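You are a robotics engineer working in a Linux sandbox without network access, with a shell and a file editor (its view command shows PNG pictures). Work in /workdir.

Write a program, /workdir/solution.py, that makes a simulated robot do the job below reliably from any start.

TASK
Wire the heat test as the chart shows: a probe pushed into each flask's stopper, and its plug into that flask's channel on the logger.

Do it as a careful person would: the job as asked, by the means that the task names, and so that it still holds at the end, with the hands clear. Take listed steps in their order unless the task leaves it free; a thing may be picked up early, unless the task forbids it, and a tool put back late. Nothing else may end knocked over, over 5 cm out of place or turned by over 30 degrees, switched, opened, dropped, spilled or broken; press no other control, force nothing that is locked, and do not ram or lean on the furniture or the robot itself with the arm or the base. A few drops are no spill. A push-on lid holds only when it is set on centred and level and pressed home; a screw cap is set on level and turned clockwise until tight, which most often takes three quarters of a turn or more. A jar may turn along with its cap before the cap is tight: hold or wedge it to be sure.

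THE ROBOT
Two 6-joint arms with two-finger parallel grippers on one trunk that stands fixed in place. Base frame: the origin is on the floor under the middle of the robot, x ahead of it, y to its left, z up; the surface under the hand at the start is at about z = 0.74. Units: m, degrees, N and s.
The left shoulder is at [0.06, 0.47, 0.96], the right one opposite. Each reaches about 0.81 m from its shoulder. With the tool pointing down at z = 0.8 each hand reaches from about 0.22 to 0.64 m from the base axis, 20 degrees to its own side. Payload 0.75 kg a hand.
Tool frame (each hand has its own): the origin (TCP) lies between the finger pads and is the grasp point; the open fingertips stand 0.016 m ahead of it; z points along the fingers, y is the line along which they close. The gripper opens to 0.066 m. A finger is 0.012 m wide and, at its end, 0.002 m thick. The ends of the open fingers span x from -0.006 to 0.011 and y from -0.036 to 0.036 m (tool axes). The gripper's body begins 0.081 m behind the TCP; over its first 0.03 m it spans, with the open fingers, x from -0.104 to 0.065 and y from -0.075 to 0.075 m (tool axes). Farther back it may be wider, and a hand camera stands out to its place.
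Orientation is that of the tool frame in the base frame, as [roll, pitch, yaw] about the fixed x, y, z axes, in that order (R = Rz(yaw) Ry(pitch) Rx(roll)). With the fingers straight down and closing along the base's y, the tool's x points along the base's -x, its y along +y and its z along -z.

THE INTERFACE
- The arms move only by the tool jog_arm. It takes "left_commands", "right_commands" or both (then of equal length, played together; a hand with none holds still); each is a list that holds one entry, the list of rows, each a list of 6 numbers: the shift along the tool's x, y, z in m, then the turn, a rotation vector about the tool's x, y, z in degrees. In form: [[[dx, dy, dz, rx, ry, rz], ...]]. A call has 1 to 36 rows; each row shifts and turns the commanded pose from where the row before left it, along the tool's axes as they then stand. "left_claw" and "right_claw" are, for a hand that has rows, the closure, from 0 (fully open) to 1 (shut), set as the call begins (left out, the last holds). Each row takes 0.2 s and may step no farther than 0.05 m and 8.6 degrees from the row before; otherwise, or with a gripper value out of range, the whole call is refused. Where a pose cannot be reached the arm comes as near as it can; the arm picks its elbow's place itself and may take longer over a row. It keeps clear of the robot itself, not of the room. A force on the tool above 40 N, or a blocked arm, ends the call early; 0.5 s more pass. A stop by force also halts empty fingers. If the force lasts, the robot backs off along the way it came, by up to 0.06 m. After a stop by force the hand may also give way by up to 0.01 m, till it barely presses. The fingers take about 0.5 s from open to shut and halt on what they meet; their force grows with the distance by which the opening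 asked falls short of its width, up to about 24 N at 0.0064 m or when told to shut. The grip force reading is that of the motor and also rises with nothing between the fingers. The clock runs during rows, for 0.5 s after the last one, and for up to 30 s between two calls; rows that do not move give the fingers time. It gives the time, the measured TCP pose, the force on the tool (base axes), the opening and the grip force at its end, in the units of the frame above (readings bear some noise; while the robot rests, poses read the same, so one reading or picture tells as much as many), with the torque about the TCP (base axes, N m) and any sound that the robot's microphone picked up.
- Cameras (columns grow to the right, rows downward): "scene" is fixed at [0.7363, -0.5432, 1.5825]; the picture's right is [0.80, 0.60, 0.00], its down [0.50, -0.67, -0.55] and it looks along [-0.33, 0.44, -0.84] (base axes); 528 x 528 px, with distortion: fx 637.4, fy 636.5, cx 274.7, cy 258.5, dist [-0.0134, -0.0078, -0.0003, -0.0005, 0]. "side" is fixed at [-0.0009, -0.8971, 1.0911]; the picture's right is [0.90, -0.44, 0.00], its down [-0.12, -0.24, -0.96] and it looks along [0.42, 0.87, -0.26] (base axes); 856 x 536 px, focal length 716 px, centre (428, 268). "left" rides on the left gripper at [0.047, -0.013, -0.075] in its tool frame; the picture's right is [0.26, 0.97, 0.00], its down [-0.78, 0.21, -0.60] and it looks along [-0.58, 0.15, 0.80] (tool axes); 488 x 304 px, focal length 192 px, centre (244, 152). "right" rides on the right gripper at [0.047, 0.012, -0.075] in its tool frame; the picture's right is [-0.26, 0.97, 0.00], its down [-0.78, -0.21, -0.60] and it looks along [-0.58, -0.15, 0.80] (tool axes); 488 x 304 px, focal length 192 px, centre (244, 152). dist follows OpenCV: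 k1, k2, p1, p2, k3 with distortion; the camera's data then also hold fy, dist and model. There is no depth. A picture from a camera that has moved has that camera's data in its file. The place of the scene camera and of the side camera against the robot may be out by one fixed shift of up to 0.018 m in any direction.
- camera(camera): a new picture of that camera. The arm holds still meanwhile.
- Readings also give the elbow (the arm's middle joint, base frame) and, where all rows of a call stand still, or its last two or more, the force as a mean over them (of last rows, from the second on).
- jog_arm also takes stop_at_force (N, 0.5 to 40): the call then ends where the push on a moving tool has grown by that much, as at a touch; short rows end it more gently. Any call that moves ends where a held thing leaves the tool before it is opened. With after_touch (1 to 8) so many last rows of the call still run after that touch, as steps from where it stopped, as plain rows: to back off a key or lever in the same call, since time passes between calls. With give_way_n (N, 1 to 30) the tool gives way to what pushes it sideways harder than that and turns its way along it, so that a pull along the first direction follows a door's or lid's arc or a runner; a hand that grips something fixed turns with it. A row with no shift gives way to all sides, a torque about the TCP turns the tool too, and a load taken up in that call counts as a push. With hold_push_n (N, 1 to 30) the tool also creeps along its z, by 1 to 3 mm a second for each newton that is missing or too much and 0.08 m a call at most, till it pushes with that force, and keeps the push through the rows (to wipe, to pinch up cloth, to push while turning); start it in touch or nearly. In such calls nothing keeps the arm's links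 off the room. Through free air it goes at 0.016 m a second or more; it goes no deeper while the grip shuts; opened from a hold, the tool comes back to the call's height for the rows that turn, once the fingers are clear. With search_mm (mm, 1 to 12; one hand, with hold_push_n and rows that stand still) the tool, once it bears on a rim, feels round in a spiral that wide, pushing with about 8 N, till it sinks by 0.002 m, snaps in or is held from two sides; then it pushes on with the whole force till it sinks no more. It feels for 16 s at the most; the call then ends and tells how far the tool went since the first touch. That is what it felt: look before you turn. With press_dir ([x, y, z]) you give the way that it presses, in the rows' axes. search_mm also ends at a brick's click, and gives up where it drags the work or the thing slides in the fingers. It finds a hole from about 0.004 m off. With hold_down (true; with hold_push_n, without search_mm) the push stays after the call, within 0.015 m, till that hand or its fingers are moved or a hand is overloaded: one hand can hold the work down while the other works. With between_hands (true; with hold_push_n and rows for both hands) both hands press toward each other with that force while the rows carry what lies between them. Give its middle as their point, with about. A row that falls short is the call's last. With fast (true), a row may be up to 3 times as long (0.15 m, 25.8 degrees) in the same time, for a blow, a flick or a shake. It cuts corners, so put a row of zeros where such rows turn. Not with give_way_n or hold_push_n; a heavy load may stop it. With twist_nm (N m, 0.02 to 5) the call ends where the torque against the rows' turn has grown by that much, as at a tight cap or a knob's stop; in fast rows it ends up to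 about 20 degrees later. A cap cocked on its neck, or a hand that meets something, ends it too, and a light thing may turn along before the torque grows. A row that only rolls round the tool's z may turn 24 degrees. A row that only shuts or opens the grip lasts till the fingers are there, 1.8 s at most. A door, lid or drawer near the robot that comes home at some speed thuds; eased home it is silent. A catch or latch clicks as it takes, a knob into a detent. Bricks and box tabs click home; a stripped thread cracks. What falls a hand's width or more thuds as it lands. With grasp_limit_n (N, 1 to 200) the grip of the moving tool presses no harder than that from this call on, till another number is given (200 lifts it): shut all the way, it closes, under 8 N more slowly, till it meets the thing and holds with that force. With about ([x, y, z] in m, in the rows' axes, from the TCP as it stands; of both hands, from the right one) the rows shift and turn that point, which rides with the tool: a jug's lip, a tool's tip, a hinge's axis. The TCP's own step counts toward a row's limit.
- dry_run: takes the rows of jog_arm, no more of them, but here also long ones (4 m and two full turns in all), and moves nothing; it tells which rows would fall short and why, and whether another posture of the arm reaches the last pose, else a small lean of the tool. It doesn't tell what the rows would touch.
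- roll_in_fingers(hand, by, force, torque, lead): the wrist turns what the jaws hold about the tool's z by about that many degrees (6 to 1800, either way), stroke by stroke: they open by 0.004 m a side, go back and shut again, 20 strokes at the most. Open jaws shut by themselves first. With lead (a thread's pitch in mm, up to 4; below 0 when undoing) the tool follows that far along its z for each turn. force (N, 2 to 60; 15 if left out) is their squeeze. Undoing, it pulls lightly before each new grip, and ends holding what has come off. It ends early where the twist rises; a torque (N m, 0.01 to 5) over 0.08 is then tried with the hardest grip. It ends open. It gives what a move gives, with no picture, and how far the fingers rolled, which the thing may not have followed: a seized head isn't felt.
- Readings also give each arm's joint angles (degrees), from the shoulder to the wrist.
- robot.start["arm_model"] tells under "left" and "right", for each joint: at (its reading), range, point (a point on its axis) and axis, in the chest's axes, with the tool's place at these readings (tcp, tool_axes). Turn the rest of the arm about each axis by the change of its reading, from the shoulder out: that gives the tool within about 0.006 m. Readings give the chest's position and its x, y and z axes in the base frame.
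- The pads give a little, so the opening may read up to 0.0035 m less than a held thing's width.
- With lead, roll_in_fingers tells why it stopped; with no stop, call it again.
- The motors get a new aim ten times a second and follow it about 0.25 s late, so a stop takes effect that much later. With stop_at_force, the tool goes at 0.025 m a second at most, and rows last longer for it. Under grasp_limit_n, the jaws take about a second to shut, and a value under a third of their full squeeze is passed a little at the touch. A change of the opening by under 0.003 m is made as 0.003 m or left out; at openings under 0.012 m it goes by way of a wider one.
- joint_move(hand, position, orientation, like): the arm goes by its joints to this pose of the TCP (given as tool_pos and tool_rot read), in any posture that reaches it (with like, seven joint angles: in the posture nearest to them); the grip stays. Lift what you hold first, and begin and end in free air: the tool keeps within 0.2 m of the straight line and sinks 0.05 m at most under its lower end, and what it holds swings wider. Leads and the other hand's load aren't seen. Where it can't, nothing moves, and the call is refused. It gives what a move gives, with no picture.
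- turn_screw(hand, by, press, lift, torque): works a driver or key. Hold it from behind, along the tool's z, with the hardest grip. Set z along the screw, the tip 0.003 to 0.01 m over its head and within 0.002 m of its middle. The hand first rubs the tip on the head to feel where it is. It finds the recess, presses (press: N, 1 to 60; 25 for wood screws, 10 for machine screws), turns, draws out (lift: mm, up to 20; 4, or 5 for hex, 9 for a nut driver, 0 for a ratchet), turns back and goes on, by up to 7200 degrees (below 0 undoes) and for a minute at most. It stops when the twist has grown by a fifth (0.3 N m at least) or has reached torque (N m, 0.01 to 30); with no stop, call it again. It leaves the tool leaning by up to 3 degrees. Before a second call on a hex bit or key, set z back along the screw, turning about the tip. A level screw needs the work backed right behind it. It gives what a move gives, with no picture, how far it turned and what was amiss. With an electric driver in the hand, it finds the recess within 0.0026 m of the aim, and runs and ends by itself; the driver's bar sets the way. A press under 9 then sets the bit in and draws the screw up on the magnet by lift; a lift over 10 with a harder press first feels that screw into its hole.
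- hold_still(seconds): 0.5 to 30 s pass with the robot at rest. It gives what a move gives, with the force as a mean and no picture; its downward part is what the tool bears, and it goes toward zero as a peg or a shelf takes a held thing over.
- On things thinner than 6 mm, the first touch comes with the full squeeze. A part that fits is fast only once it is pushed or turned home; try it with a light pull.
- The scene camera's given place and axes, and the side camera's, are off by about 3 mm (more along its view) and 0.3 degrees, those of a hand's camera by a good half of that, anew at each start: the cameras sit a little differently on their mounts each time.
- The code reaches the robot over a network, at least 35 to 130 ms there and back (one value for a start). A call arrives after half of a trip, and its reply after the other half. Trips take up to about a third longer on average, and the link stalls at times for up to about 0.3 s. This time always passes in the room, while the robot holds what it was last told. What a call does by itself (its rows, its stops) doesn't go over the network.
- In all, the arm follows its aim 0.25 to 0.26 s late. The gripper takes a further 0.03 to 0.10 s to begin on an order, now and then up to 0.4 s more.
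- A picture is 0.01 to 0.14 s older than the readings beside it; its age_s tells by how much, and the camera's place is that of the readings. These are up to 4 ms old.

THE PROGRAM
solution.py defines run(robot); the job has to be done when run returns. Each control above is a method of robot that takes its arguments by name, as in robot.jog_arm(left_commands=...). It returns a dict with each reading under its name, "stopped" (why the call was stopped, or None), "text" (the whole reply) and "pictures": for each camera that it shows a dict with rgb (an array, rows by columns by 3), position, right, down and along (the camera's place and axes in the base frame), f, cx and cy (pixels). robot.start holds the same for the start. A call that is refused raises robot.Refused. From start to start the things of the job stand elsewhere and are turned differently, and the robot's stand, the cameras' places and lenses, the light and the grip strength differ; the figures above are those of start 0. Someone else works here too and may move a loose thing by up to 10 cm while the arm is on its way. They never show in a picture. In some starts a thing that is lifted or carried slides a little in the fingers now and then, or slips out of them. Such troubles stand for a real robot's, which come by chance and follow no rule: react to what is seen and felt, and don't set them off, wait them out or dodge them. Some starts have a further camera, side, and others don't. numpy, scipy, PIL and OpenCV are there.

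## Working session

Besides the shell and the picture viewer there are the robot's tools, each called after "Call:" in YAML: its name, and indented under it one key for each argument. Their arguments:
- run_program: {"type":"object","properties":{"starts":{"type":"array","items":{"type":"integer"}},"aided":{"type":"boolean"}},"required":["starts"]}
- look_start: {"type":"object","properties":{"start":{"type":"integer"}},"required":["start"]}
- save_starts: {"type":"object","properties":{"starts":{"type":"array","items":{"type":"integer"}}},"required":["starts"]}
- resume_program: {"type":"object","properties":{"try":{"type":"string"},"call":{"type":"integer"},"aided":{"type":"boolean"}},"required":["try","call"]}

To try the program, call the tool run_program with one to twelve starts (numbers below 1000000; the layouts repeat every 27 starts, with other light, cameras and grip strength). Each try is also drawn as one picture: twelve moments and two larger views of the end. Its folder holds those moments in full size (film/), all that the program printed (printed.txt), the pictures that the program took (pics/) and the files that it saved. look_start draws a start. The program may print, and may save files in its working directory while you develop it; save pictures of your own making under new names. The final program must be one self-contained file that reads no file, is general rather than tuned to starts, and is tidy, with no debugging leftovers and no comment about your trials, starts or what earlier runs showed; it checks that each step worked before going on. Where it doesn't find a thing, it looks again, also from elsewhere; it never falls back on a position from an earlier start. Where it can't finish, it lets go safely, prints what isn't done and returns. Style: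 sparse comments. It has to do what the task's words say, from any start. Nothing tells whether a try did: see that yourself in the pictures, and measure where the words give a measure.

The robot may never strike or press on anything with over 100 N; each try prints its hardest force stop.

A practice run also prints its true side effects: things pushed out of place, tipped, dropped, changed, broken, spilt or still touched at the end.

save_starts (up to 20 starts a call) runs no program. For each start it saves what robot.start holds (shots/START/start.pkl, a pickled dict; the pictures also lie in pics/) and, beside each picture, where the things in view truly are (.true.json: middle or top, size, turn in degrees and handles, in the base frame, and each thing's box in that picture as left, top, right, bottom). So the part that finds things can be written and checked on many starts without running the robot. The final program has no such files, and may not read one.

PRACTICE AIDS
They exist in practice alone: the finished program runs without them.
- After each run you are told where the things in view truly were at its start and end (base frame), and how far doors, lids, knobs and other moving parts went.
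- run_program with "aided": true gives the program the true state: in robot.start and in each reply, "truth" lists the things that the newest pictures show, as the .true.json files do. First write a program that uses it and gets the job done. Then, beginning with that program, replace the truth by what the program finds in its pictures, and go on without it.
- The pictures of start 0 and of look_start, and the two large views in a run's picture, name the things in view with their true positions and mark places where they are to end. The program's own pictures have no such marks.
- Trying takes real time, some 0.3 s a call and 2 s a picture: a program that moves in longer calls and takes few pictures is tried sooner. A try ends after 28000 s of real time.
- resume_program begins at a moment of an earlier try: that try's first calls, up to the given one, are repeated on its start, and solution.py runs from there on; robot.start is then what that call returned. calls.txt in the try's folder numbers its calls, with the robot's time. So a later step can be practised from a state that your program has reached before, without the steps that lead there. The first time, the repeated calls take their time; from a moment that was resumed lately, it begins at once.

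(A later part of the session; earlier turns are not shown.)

Call:
run_program:
  starts: [15]
  aided: true

```text
start 15: the program ran to its end; ended at 105 s after 57 calls; force stops 0; side effects: none; picture: runs/011_start15/film.png
truly, at the start (base frame, m): probe lead middle [0.276, 0.024, 0.743]; temperature probe middle [0.266, 0.368, 0.747], turned 1.0 degrees; logger plug middle [0.28, -0.299, 0.747], turned -179.0 degrees; probe lead middle [0.319, 0.042, 0.743]; temperature probe middle [0.317, 0.374, 0.747], turned 0.0 degrees; logger plug middle [0.317, -0.269, 0.747], turned 180.0 degrees; probe lead middle [0.359, 0.038, 0.743]; temperature probe middle [0.361, 0.382, 0.747], turned -1.0 degrees; logger plug middle [0.353, -0.285, 0.747], turned 179.0 degrees; probe lead middle [0.396, 0.069, 0.743]; temperature probe middle [0.399, 0.401, 0.747], turned -1.0 degrees; logger plug middle [0.389, -0.242, 0.747], turned 179.0 degrees; probe lead middle [0.463, 0.059, 0.743]; temperature probe middle [0.466, 0.403, 0.747], turned -1.0 degrees; logger plug middle [0.453, -0.264, 0.747], turned 179.0 degrees; test flask middle [0.545, 0.152, 0.839], turned -90.0 degrees
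truly, at the end (base frame, m): probe lead middle [0.276, 0.024, 0.743]; temperature probe middle [0.266, 0.368, 0.747], turned 1.0 degrees; logger plug middle [0.28, -0.299, 0.747], turned -179.0 degrees; probe lead middle [0.319, 0.042, 0.743]; temperature probe middle [0.317, 0.374, 0.747], turned 0.0 degrees; logger plug middle [0.317, -0.269, 0.747], turned 180.0 degrees; probe lead middle [0.359, 0.038, 0.743]; temperature probe middle [0.361, 0.382, 0.747], turned -1.0 degrees; logger plug middle [0.353, -0.285, 0.747], turned 179.0 degrees; probe lead middle [0.396, 0.069, 0.743]; temperature probe middle [0.399, 0.401, 0.747], turned -1.0 degrees; logger plug middle [0.389, -0.242, 0.747], turned 179.0 degrees; probe lead middle [0.463, 0.059, 0.743]; temperature probe middle [0.466, 0.403, 0.747], turned -1.0 degrees; logger plug middle [0.453, -0.264, 0.747], turned 179.0 degrees; temperature logger middle [0.553, -0.125, 0.765], turned -95.0 degrees
```

```bash
cd /workdir; cat runs/011_start15/out.txt | cut -c1-220 | tail -n +6 | head -100
```

```text
[c54 p24] chart [0.96 0.89 0.88 0.94 0.94] 0.23 0.34
[c54 p24] table 0.7422863641850286 wiring [[0, 1, 2, 3, 5], [3, 1, 4, 0, 2]] [5, 5]
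[c54 p24] [([0.455, -0.265], ([41.0, -15.0, 15.0], 45)), ([0.391, -0.241], ([41.0, 0.0, 0.0], 4)), ([0.355, -0.284], ([41.0, 0.0, 0.0], 4)), ([0.319, -0.268], ([41.0, 0.0, 0.0], 4)), ([0.282, -0.299], ([41.0, 0.0, 0.0], 
[c57 p25] Traceback (most recent call last):
  File "solution.py", line 1005, in run
    try: _run(rec)
         ~~~~^^^^^
  File "solution.py", line 967, in run
    hold=job.pinch(arm,kind,parts[k],plans[k][0]); arm.shoot(); arm.glide(shifted(arm.tool(),0.06*Z)); arm.shoot()
  File "solution.py", line 928, in pinch
    new = self.refind(arm, kind, part, 0.012)
  File "solution.py", line 917, in refind
    raise Trouble(f'the {kind.name} is not where it was')
<run_path>.Trouble: the plug is not where it was
[c57 p25] 
```

```bash
cd /workdir && ls . src dev runs && wc -l src/*.py && cat build.py && cat src/a_geom.py src/b_arm.py
```

```text
.:
build.py
dev
pics
runs
sheet.py
shots
solution.py
src
start0
truth.py
v

dev:
__pycache__
ba.py
camfit.py
crop.py
e1.py
e2.py
e3.py
errfit.py
errfit2.py
head.py
lib0.py
mont.py
mount.py
off.py
ortho.py
t_find.py
t_read.py

runs:
003_start0
004_start0
005_start21
006_start21
007_start21
008_start21
009_start0
009_start10
009_start20
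009_start3
010_start21
011_start15

src:
a_geom.py
b_arm.py
c_shot.py
d_find.py
d_read.py
e_room.py
f_grasp.py
g_job.py
   77 src/a_geom.py
  147 src/b_arm.py
  151 src/c_shot.py
  207 src/d_find.py
  114 src/d_read.py
  111 src/e_room.py
   55 src/f_grasp.py
   82 src/g_job.py
  944 total
import sys,glob
src=''.join(open(f).read() for f in sorted(glob.glob('/workdir/src/*.py')))
if __name__=='__main__':
    if sys.argv[1]=='final':
        import re
        src=re.sub(r'^ *debug\(.*\n','',src,flags=re.M)
    else:
        src+='\ndebug=print\n'+(open(sys.argv[2]).read() if len(sys.argv)>2 else '')+open('/workdir/dev/head.py').read()
    open('/workdir/solution.py','w').write(src)
"""Wires the heat test: each lead's plug into a logger channel, its probe into that channel's flask."""
from collections import namedtuple

import cv2
import numpy as np
from scipy import ndimage
from scipy.optimize import least_squares, linear_sum_assignment
from scipy.spatial.transform import Rotation

X, Y, Z = np.eye(3)
DEG = np.pi / 180


class Trouble(Exception):
    """A step did not work out."""


def unit(v):
    return v / np.linalg.norm(v, axis=-1, keepdims=True)


def length(v):
    return np.linalg.norm(v, axis=-1)


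def heading(angle):
    return np.stack([np.cos(angle), np.sin(angle), 0 * np.asarray(angle)], -1)


def wrap(angle):
    return (angle + np.pi) % (2 * np.pi) - np.pi


def turn(axis, angle):
    """Rotation matrices about one unit axis."""
    k = np.cross(np.eye(3), axis)
    angle = np.asarray(angle, float)[..., None, None]
    return np.eye(3) + np.sin(angle) * k + (1 - np.cos(angle)) * (k @ k)


def rotation(vector):
    return Rotation.from_rotvec(vector).as_matrix()


def rotation_vector(R):
    return Rotation.from_matrix(R).as_rotvec()


def pose(p, R=np.eye(3)):
    p = np.asarray(p, float)
    T = np.zeros(np.broadcast_shapes(p.shape[:-1], R.shape[:-2]) + (4, 4))
    T[..., :3, :3], T[..., :3, 3], T[..., 3, 3] = R, p, 1
    return T


def inverse(T):
    R = np.swapaxes(T[..., :3, :3], -1, -2)
    return pose(-(R @ T[..., :3, 3:])[..., 0], R)


def apply(T, points):
    return np.asarray(points) @ np.swapaxes(T[..., :3, :3], -1, -2) + (
        T[..., None, :3, 3] if T.ndim > 2 and np.ndim(points) > 1 else T[..., :3, 3])


def shifted(T, by):
    return pose(by) @ T


def placed(tool_point, at, R):
    """The tool pose with orientation R that puts a point of the tool frame at a place."""
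    return pose(at - R @ tool_point, R)


def aimed(yaw, tilt, bank=0.0):
    """Fingers down, then tilted forward, banked and yawed."""
    return turn(Z, yaw) @ turn(X, bank) @ turn(Y, -np.asarray(tilt)) @ np.diag([-1.0, 1, -1])


class Kinematics:
    """Closed-form model of one arm; angles are waist, shoulder, elbow, roll, pitch, roll."""
    SIGN = np.array([-1, 1, 1, -1, 1, -1])
    FLANGE = turn(Y, np.pi / 2)

    def __init__(self, model, chest):
        moving = [i for i, (low, high) in enumerate(model['range']) if high > low]
        points = np.array(model['point'])[moving] + chest
        tool = pose(model['tcp'] + chest, np.array(model['tool_axes']).T)
        self.shoulder = points[1]
        self.links = length(np.diff([points[1], points[2], points[4], tool[:3, 3]], axis=0))
        zero = self.solve(tool) - self.SIGN * np.radians(model['at'])[moving]
        zero[[0, 3, 4, 5]] = 0
        limits = np.radians(model['range'])[moving] * self.SIGN[:, None] + zero[:, None]
        self.low, self.high = np.sort(limits).T

    def joints(self, q):
        """Elbow, wrist and tool pose."""
        q = np.moveaxis(q, -1, 0)
        R = turn(Z, q[0]) @ turn(Y, q[1])
        elbow = self.shoulder + self.links[0] * R[..., 0]
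        R = R @ turn(Y, q[2])
        wrist = elbow + self.links[1] * R[..., 0]
        R = R @ turn(X, q[3]) @ turn(Y, q[4]) @ turn(X, q[5])
        return elbow, wrist, pose(wrist + self.links[2] * R[..., 0], R @ self.FLANGE)

    def tool(self, q):
        return self.joints(q)[2]

    def solve(self, T):
        """Elbow-up angles with a positive wrist pitch; nan where the arm is too short."""
        a, b, c = self.links
        w = T[..., :3, 3] - c * T[..., :3, 2] - self.shoulder
        d = length(w)
        with np.errstate(invalid='ignore'):
            q0 = np.arctan2(w[..., 1], w[..., 0])
            q1 = -np.arcsin(w[..., 2] / d) - np.arccos((a * a + d * d - b * b) / (2 * a * d))
            q2 = np.arccos((d * d - a * a - b * b) / (2 * a * b))
            M = turn(Y, -q1 - q2) @ turn(Z, -q0) @ T[..., :3, :3] @ self.FLANGE.T
            return np.stack([q0, q1, q2, np.arctan2(M[..., 1, 0], -M[..., 2, 0]),
                             np.arccos(np.clip(M[..., 0, 0], -1, 1)),
                             np.arctan2(M[..., 0, 1], M[..., 0, 2])], -1)

    def room(self, q):
        """Least angle left before a joint limit, a straight elbow or a straight wrist."""
        room = np.minimum(np.minimum(q - self.low, self.high - q).min(-1),
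                          np.minimum(q[..., 2], q[..., 4]) - 8 * DEG)
        return np.nan_to_num(room, nan=-1.0)


class Arm:
    """One arm with its calibration; poses are true poses in the base frame."""
    OPENING = 0.066
    FRICTION = np.array([0.12, 0.72, 0.36, 0.18, 0.26, 0.08]) * DEG

    def __init__(self, robot, side):
        self.robot, self.side = robot, side
        self.sign = 1 if side == 'left' else -1
        start = robot.start
        self.kin = Kinematics(start['arm_model'][side], np.array(start['chest position']))
        self.calibration = np.zeros(15)
        self.read(start)
        self.aim = self.q.copy()
        self.drag = np.zeros(6)
        self.mount = inverse(self.kin.tool(self.q)) @ camera_pose(start['pictures'][side])

    def read(self, reply):
        R = Rotation.from_euler('xyz', reply[self.side + '_tool_rot'], degrees=True).as_matrix()
        self.q = self.kin.solve(pose(reply[self.side + '_tool_pos'], R))
        self.width = reply[self.side + '_gripper_width']
        self.force = np.array(reply[self.side + '_wrist_force'])

    def tool(self, q=None, calibration=None):
        c = self.calibration if calibration is None else calibration
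        return shifted(self.kin.tool((self.q if q is None else q) + c[:6]), c[6:9])

    def eye(self, calibration=None):
        """The camera's pose in the tool frame."""
        c = self.calibration if calibration is None else calibration
        return self.mount @ pose(c[9:12], rotation(c[12:]))

    def solve(self, T):
        return self.kin.solve(shifted(T, -self.calibration[6:9])) - self.calibration[:6]

    def send(self, aims, width=None):
        """Play a list of commanded joint angles."""
        options = {} if width is None else {self.side + '_claw': float(np.clip(1 - width / self.OPENING, 0, 1))}
        for first in range(0, len(aims), 36):
            part = np.array(aims[first:first + 36])
            poses = self.kin.tool(np.vstack([self.aim, part]))
            steps = inverse(poses[:-1]) @ poses[1:]
            rows = np.hstack([steps[:, :3, 3], rotation_vector(steps[:, :3, :3]) / DEG])
            lead = self.aim - self.q
            reply = self.robot.jog_arm(**{self.side + '_commands': [rows.tolist()]}, **options)
            self.read(reply)
            self.aim = part[-1]
            self.drag = np.clip(self.drag + self.aim - self.q - lead, -self.FRICTION, self.FRICTION)
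            if reply['stopped'] or length(poses[-1, :3, 3] - self.kin.tool(self.q)[:3, 3]) > 0.055:
                self.aim, self.drag = self.q.copy(), np.zeros(6)
                raise Trouble(f"the {self.side} arm was stopped ({reply['stopped'] or 'it fell short'})")

    def steps_to(self, q, step):
        """Joint-space steps from the present command to q."""
        count = 1
        while True:
            aims = np.linspace(self.aim, q, count + 1)
            T = self.kin.tool(aims)
            steps = inverse(T[:-1]) @ T[1:]
            need = max(length(steps[:, :3, 3]).max() / step, np.abs(aims[1] - aims[0]).max() / (8 * DEG),
                       length(rotation_vector(steps[:, :3, :3])).max() / min(7.5 * DEG, 5 * step))
            if need <= 1:
                return aims[1:]
            count = max(count + 1, int(count * need))

    def move(self, q, step=0.03):
        """Go to joint angles, leading each joint by its friction."""
        if not self.kin.room(q) > -6 * DEG:
            raise Trouble(f'a pose is out of reach of the {self.side} arm')
        error = q - self.q
        drag = self.drag + (np.sign(error) * self.FRICTION - self.drag) * np.minimum(abs(error) / (0.1 * DEG), 1)
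        sag = self.aim - self.q - self.drag
        keep = 1 if abs(error).max() < 6 * DEG else 0.3
        self.send(self.steps_to(q + drag + keep * sag, step))

    def glide(self, T, step=0.01):
        self.move(self.solve(T), step)

    def settle(self, T, point, within=0.0005, tries=5):
        """Correct until a point of the tool frame is where this pose puts it."""
        for _ in range(tries):
            if length(apply(self.tool(), point) - apply(T, point)) < within:
                break
            self.glide(T, 0.004)

    def relax(self):
        """Take back any push that the command still holds."""
        self.send(self.steps_to(self.q, 0.01))
        self.drag = np.zeros(6)

    def jaws(self, width):
        self.send([self.aim] * 4, width)

    def shoot(self):
        picture = self.robot.camera(camera=self.side)['pictures'][self.side]
        return Shot(self, picture)
```

```bash
cd /workdir && cat src/c_shot.py src/d_find.py
```

```text
def camera_pose(picture):
    axes = np.c_[picture['right'], picture['down'], picture['along']]
    return pose(picture['position'], Rotation.from_matrix(axes).as_matrix())


class Shot:
    """A picture of a hand camera."""

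    def __init__(self, arm, picture):
        self.arm, self.width = arm, arm.width
        self.rgb = np.asarray(picture['rgb'], np.float32)
        self.f, self.centre = picture['f'], np.array([picture['cx'] - 0.5, picture['cy'] - 0.5])
        self.q = arm.kin.solve(camera_pose(picture) @ inverse(arm.mount))
        self.locate()

    def locate(self):
        self.tool = self.arm.tool(self.q)
        self.pose = self.tool @ self.arm.eye()
        self.origin = self.pose[:3, 3]

    def sight(self, pixels):
        """Lines of sight in the camera's frame."""
        flat = (np.asarray(pixels) - self.centre) / self.f
        return unit(np.concatenate([flat, np.ones_like(flat[..., :1])], -1))

    def rays(self, pixels):
        return self.sight(pixels) @ self.pose[:3, :3].T

    def project(self, points):
        p = (points - self.origin) @ self.pose[:3, :3]
        return self.centre + self.f * p[..., :2] / np.maximum(p[..., 2:], 1e-3)

    def at_height(self, pixels, z):
        rays = self.rays(pixels)
        return self.origin + rays * (z - self.origin[2]) / rays[..., 2:]

    def free(self, pixels):
        """Which pixels lie in the picture and clear of the fingers."""
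        eye = self.arm.eye()
        rays, (x, y, z) = self.sight(pixels) @ eye[:3, :3].T, eye[:3, 3]
        near = (0.015 - 0.36 * z - x) / np.minimum(rays[..., 0] + 0.36 * rays[..., 2], -1e-3)
        far = (-0.010 + 0.36 * z - x) / np.minimum(rays[..., 0] - 0.36 * rays[..., 2], -1e-3)
        aside = np.maximum(abs(y + near * rays[..., 1]), abs(y + far * rays[..., 1]))
        inside = (abs(pixels - self.centre) < self.centre - 1).all(-1)
        return inside & ((z + near * rays[..., 2] > 0.021) | (aside < self.width / 2 - 0.002))

    def sees(self, points):
        return self.free(self.project(points))

    def sample(self, points, image=None):
        """Colours where these points appear."""
        pixels = self.project(points).astype(np.float32)
        image = self.rgb if image is None else image
        grid = pixels if pixels.ndim == 3 else pixels.reshape(-1, 1, 2)
        values = cv2.remap(image, grid, None, cv2.INTER_LINEAR, borderMode=cv2.BORDER_REPLICATE)
        return values.reshape(pixels.shape[:-1] + image.shape[2:])


def features(shot):
    grey = np.sqrt(shot.rgb.mean(2) * 255).astype(np.uint8)
    sift = cv2.SIFT_create(contrastThreshold=0.02, enable_precise_upscale=True)
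    points, words = sift.detectAndCompute(grey, None)
    pixels = np.array([p.pt for p in points])
    keep = shot.free(pixels) & shot.free(pixels + [0, 6]) & np.array([p.size < 9 for p in points])
    words = words[keep]
    return shot.sight(pixels[keep]), np.sqrt(words / words.sum(1, keepdims=True))


def calibrate(arms, shots):
    """Fit joint offsets, base shifts and camera mounts so that matched lines of sight meet.

    Returns the points where they meet.
    """
    found = [features(shot) for shot in shots]
    first, second, a, b = [], [], [], []
    for i, (sights_i, words_i) in enumerate(found):
        for j, (sights_j, words_j) in enumerate(found[:i]):
            gap = np.sqrt(np.maximum(2 - 2 * words_i @ words_j.T, 0))
            best, own = gap.argmin(1), np.arange(len(gap))
            two = np.partition(gap, 1, axis=1)
            good = (two[:, 0] < 0.8 * two[:, 1]) & (gap.argmin(0)[best] == own)
            if good.sum() >= 8:
                first += [i] * good.sum()
                second += [j] * good.sum()
                a.append(sights_i[good])
                b.append(sights_j[best[good]])
    if not a:
        raise Trouble('no features to calibrate the arms')
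    first, second, a, b = np.array(first), np.array(second), np.vstack(a), np.vstack(b)
    owner = np.array([arms.index(shot.arm) for shot in shots])
    q = np.array([shot.q for shot in shots])
    spread = np.tile(np.r_[np.radians([0.8, 0.4, 0.4, 2.2, 1.6, 2.8]), [0.0007] * 3,
                           0.0012, 0.0012, 0.0022, [0.18 * DEG] * 3], len(arms))

    def lines(x):
        cameras = np.zeros((len(shots), 4, 4))
        for k, (arm, c) in enumerate(zip(arms, (x * spread).reshape(len(arms), -1))):
            cameras[owner == k] = arm.tool(q[owner == k], c) @ arm.eye(c)
        u = np.einsum('nij,nj->ni', cameras[first, :3, :3], a)
        v = np.einsum('nij,nj->ni', cameras[second, :3, :3], b)
        return cameras[first, :3, 3], cameras[second, :3, 3] - cameras[first, :3, 3], u, v

    def misses(x):
        _, base, u, v = lines(x)
        across = np.cross(base, u), np.cross(base, v)
        return shots[0].f * (across[0] * v).sum(1) / np.hypot(*map(length, across))

    x = np.zeros(len(spread))
    for scale in np.geomspace(8, 0.5, 16):
        miss = misses(x)
        slope = np.stack([(misses(x + 1e-3 * e) - miss) / 1e-3 for e in np.eye(len(x))], 1)
        weight = 1 / (1 + (miss / scale) ** 2) ** 2 / (2 * scale) ** 2
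        x -= np.linalg.solve(slope.T * weight @ slope + np.eye(len(x)), slope.T * weight @ miss + x)
    for arm, c in zip(arms, (x * spread).reshape(len(arms), -1)):
        arm.calibration = c
    for shot in shots:
        shot.locate()
    agree = abs(misses(x)) < 1
    debug('calibration', len(agree), agree.sum(), np.median(abs(misses(x)[agree])), '\n', (x * spread).reshape(2, -1) / ([DEG] * 6 + [1e-3] * 6 + [DEG] * 3))
    if min((agree & (owner[first] == k) & (owner[second] == k)).sum() for k in range(len(arms))) < 150:
        raise Trouble('too few features to calibrate the arms')
    origin, base, u, v = lines(x)
    normal = np.cross(u, v)
    depth = (np.cross(base, v) * normal).sum(1) / (normal ** 2).sum(1)
    return (origin + u * depth[:, None])[agree & (depth > 0.05) & (length(normal) > 0.15)]


def sheet(origin, down, right, size, step):
    """A grid of points on a plane."""
    rows, columns = (np.arange(0, side, step) for side in size)
    return origin + rows[:, None, None] * down + columns[:, None] * right


def level_sheet(centre, half, step):
    half = np.broadcast_to(half, 2)
    return sheet(centre - np.r_[half, 0], X, Y, 2 * half, step)


def mosaic(shots, points, count=5):
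    """The look of a plane: the median of the sharpest views of each point, nan where unseen."""
    normal = unit(np.cross(points[1, 0] - points[0, 0], points[0, 1] - points[0, 0]))
    worth = np.array([shot.sees(points) * abs((points - shot.origin) @ normal) / length(points - shot.origin) ** 2
                      for shot in shots], np.float32)
    best = np.argsort(-worth, 0)[:count]
    colours = np.take_along_axis(np.array([shot.sample(points) for shot in shots]), best[..., None], 0)
    seen = np.take_along_axis(worth, best, 0) > 0
    colours = np.sort(np.where(seen[..., None], colours, np.nan), 0)
    middle = np.maximum(seen.sum(0) - 1, 0)[None, ..., None] / 2
    return sum(np.take_along_axis(colours, f(middle).astype(int), 0)[0] for f in (np.floor, np.ceil)) / 2


def ramp(value, low, high):
    return np.clip((value - low) / (high - low), 0, 1)


def orange(rgb):
    r, g, b = np.moveaxis(rgb + 4, -1, 0)
    return np.minimum(ramp((r - g) / (r + g), 0.0, 0.16), ramp((g - b) / (g + b), 0.04, 0.16))


def green(rgb):
    r, g, b = np.moveaxis(rgb + 4, -1, 0)
    return (g > 1.2 * r) & (g > 1.08 * b)


def white(rgb):
    mat = green(rgb)
    level = np.median(rgb[mat][:, 1]) if mat.sum() > 50 else 100.0
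    least = rgb.min(-1)
    return ramp(least / (rgb.max(-1) + 1), 0.68, 0.82) * ramp(least / level, 0.8, 1.2)


Kind = namedtuple('Kind', 'name body pin colour')
PROBE = Kind('probe', 0.036, 0.050, orange)
PLUG = Kind('plug', 0.030, 0.014, white)
RADIUS = 0.0075
BOOT = 0.012
FLASK_HEIGHT, FLASK_RADIUS, STOPPER_RADIUS = 0.192, 0.029, 0.017
LOGGER_HEIGHT, SOCKET_PITCH, SOCKETS = 0.050, 0.038, 6

Part = namedtuple('Part', 'centre axis score')


def peaks(score, least, apart):
    """Indices of the local maxima, best first."""
    top = (score == ndimage.maximum_filter(score, apart)) & (score > least)
    return np.argwhere(top)[np.argsort(-score[top])]


def find_parts(shot, kind, centre, half):
    """Probes or plugs that lie at the height of centre, within half of it."""
    step = 0.002
    points = level_sheet(centre, np.asarray(half) + 0.03, step)
    steep = (shot.origin[2] - centre[2]) / length(points - shot.origin) > 0.6
    colour = kind.colour(shot.rgb).astype(np.float32)
    mask = shot.sample(points, colour)
    offsets = np.dstack(np.mgrid[-16:17, -16:17]) * step
    angles = np.radians(np.arange(0, 180, 10))
    scores = []
    for angle in angles:
        along, across = offsets @ heading(angle)[:2], abs(offsets @ heading(angle + np.pi / 2)[:2])
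        end = abs(along) - kind.body / 2
        ends = (end > 0.005) & (end < 0.012) & (across > 0.003) & (across < 0.008)
        body, ahead, behind, beside = (
            cv2.filter2D(mask, -1, (zone / zone.sum()).astype(np.float32)) for zone in (
                (end < -0.001) & (across < 0.0065), ends & (along > 0), ends & (along < 0),
                (end < 0) & (across > 0.0105) & (across < 0.0145)))
        scores.append(body - 0.8 * np.maximum(ahead, behind) - 0.4 * beside)
    parts = []
    for i, j in peaks(np.max(scores, 0) * steep * shot.sees(points), 0.45, 9)[:12]:
        part = outline_part(shot, colour, kind, points[i, j], heading(angles[np.argmax([s[i, j] for s in scores])]))
        if part and (abs(part.centre - centre)[:2] < half).all() and all(
                length(part.centre - other.centre) > 0.012 for other in parts):
            parts.append(part)
    return parts


def run_around(profile, middle):
    """Where a profile falls to half its level on each side of an index."""
    level = np.median(profile[middle - 6:middle + 7]) / 2
    ends = []
    for side in (profile[middle::-1], profile[middle:]):
        k = np.argmax(side < level)
        ends.append(k - (level - side[k]) / (side[k - 1] - side[k]) if k else np.nan)
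    return -ends[0], ends[1]


def outline_part(shot, mask, kind, centre, axis):
    """Refine a candidate from its outline; None if it has not the shape, the boot and the pin."""
    step = 0.0005
    reach = int(kind.body * 0.4 / step)
    for _ in range(3):
        side = np.cross(Z, axis)
        points = sheet(centre - 80 * step * axis - 40 * step * side, axis, side, (160.5 * step, 80.5 * step), step)
        patch = shot.sample(points, mask)
        back, front = np.multiply(run_around(patch[:, 30:51].mean(1), 80), step)
        rear, fore = (np.multiply(run_around(patch[80 + k:80 + k + reach].mean(0), 40), step) for k in (-reach, 0))
        if not np.isfinite(back + front):
            return None
        width = (np.ptp(rear) + np.ptp(fore)) / 2
        centre = centre + axis * (back + front) / 2
        if width < 0.024:
            centre = centre + side * (rear + fore).mean() / 2
            axis = unit(axis + 0.8 * side * np.clip((fore - rear).mean() / (reach * step), -0.2, 0.2))
    extent = front - back
    if not -0.005 < extent - kind.body < 0.013 or not 0.012 < width < 0.034:
        return None
    if not shot.sees(centre + np.outer([-1, 0, 1], axis) * (extent / 2 + 0.003)).all():
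        return None
    ends = [shot.sample(sheet(centre + way * (extent / 2 + 0.003) - 0.008 * side, way, side, (0.022, 0.0165), 0.001))
            for way in (axis, -axis)]
    blue = np.array([end[:7, 7:10, 2].mean() for end in ends])
    contrast = (blue[0] - blue[1]) / blue.sum()
    boot = ends[int(contrast > 0)]
    cable = orange(boot[8:]).max(1).mean()
    if abs(contrast) < 0.12 or boot[:5, 7:10].max(-1).min() > 0.55 * shot.sample(centre).max() or cable < 0.15:
        return None
    if green(shot.sample(points[shot.sees(points)])).mean() < 0.2:
        return None
    shape = np.exp(-((extent - kind.body - 0.002) / 0.01) ** 2 - ((width - 0.016) / 0.01) ** 2)
    return Part(centre, axis * np.sign(contrast), shape * min(abs(contrast), 0.4) / length(centre - shot.origin))


def spot_score(rgb, step, inner, outer):
    """How much darker a disc is than the darkest part of a ring around it."""
    grey = ndimage.gaussian_filter(np.nan_to_num(rgb.mean(-1)), 0.4 * inner / step)
    ring = np.min([np.roll(grey, np.round(heading(a)[:2] * outer / step).astype(int), (0, 1))
                   for a in np.arange(12) * np.pi / 6], 0)
    return (ring - grey) / (ring + 30)


SOCKET, HOLE = (0.007, 0.0115), (0.002, 0.008)


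def find_spot(shot, near, size, reach):
    """The middle of a socket or stopper hole close to a point and at its height; None if unseen."""
    step = size[1] / 20
    points = level_sheet(near, reach + 1.5 * size[1], step)
    rgb = np.where(shot.sees(points)[..., None], shot.sample(points), 0)
    score = np.where(length(points - near) < reach, spot_score(rgb, step, *size), 0)
    if score.max() < 0.12:
        return None
    spot = points.reshape(-1, 3)[score.argmax()]
    grey = rgb.mean(-1)
    for _ in range(3):
        away = length(points - spot)
        bright = np.median(grey[abs(away - size[1]) < step])
        dark = np.percentile(grey[away < size[0]], 30)
        weight = ramp(grey, 0.75 * bright + 0.25 * dark, 0.4 * bright + 0.6 * dark) * (away < np.mean(size))
        if size is SOCKET:
            weight[away < 0.6 * size[0]] = 1
        if not weight.any():
            return None
        spot = np.tensordot(weight, points, 2) / weight.sum()
    return spot


def looks_down_on(shot, points):
    return (length(points - shot.origin) < 0.45) & (unit(shot.origin - points)[..., 2] > 0.45) & shot.sees(points)


def triangulate(shots, near, size, reach):
    """A spot's place from all pictures that show it."""
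    for radius in (reach, reach / 2):
        seen = [(shot.origin, find_spot(shot, near, size, radius)) for shot in shots if looks_down_on(shot, near)]
        seen = np.array([pair for pair in seen if pair[1] is not None])
        if len(seen) < 2:
            return near
        origins, rays = seen[:, 0], unit(seen[:, 1] - seen[:, 0])
        across = np.eye(3) - rays[:, :, None] * rays[:, None]
        sharp = weight = (0.2 / length(near - origins)) ** 2
        for _ in range(8):
            A = across * weight[:, None, None]
            point = np.linalg.solve(A.sum(0) + 1e-3 * np.eye(3), (A @ origins[..., None]).sum(0)[:, 0] + 1e-3 * near)
            weight = sharp / (1 + (length((across @ (point - origins)[..., None])[..., 0]) / 0.001) ** 2)
        near = point
    return near


def find_sockets(shots, centre, half):
    """The logger's row of sockets, from left to right; None if it is not there."""
    step = 0.002
    points = level_sheet(centre, half, step)
    score = spot_score(mosaic(shots, points), step, *SOCKET)
    score = ndimage.maximum_filter(np.clip(score, 0, 1), 2).astype(np.float32)
    along = (np.arange(SOCKETS) - (SOCKETS - 1) / 2) * SOCKET_PITCH
    best, sockets = 0.25, None
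    for angle in np.radians(np.arange(-135, -45, 1.5)):
        row = np.outer(along, heading(angle))
        each = np.array([np.roll(score, -np.round(p[:2] / step).astype(int), (0, 1)) for p in row])
        total = (each.mean(0) + each.min(0)) / 2
        if total.max() > best:
            best, sockets = total.max(), points.reshape(-1, 3)[total.argmax()] + row
    debug('socket row', best)
    return None if sockets is None else np.array([triangulate(shots, p, SOCKET, 0.014) for p in sockets])


def find_flasks(shots, centre, half):
    """The holes in the plain grey stoppers, as several pictures agree on them."""
    step = 0.001
    points = level_sheet(centre, half, step)
    away = length(np.dstack(np.mgrid[-13:14, -13:14]))
    top = ((away > 5) & (away < 13)).astype(np.float32)
    total, views = 0, 0.5
    for shot in shots:
        weight = looks_down_on(shot, points) * np.minimum(0.25 / length(points - shot.origin), 1) ** 2
        if weight.any():
            rgb = shot.sample(points)
            grey = rgb.mean(-1)
            mean, square, colour = (cv2.filter2D(v, -1, top / top.sum()) for v in (grey, grey ** 2, np.ptp(rgb, axis=-1)))
            rough = np.sqrt(np.maximum(square - mean ** 2, 0)) / (mean + 1)
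            score = np.clip(spot_score(rgb, step, *HOLE) - 1.5 * rough, 0, 0.2) * (colour < 0.25 * mean)
            total, views = total + weight * ndimage.maximum_filter(score, 5), views + weight
    score = ndimage.gaussian_filter(total / views + np.zeros(points.shape[:2]), 1.5)
    debug('holes', [float(score[i, j].round(3)) for i, j in peaks(score, 0.01, 81)[:8]])
    return [triangulate(shots, points[i, j], HOLE, 0.008) for i, j in peaks(score, 0.1, 81)[:8]]
```

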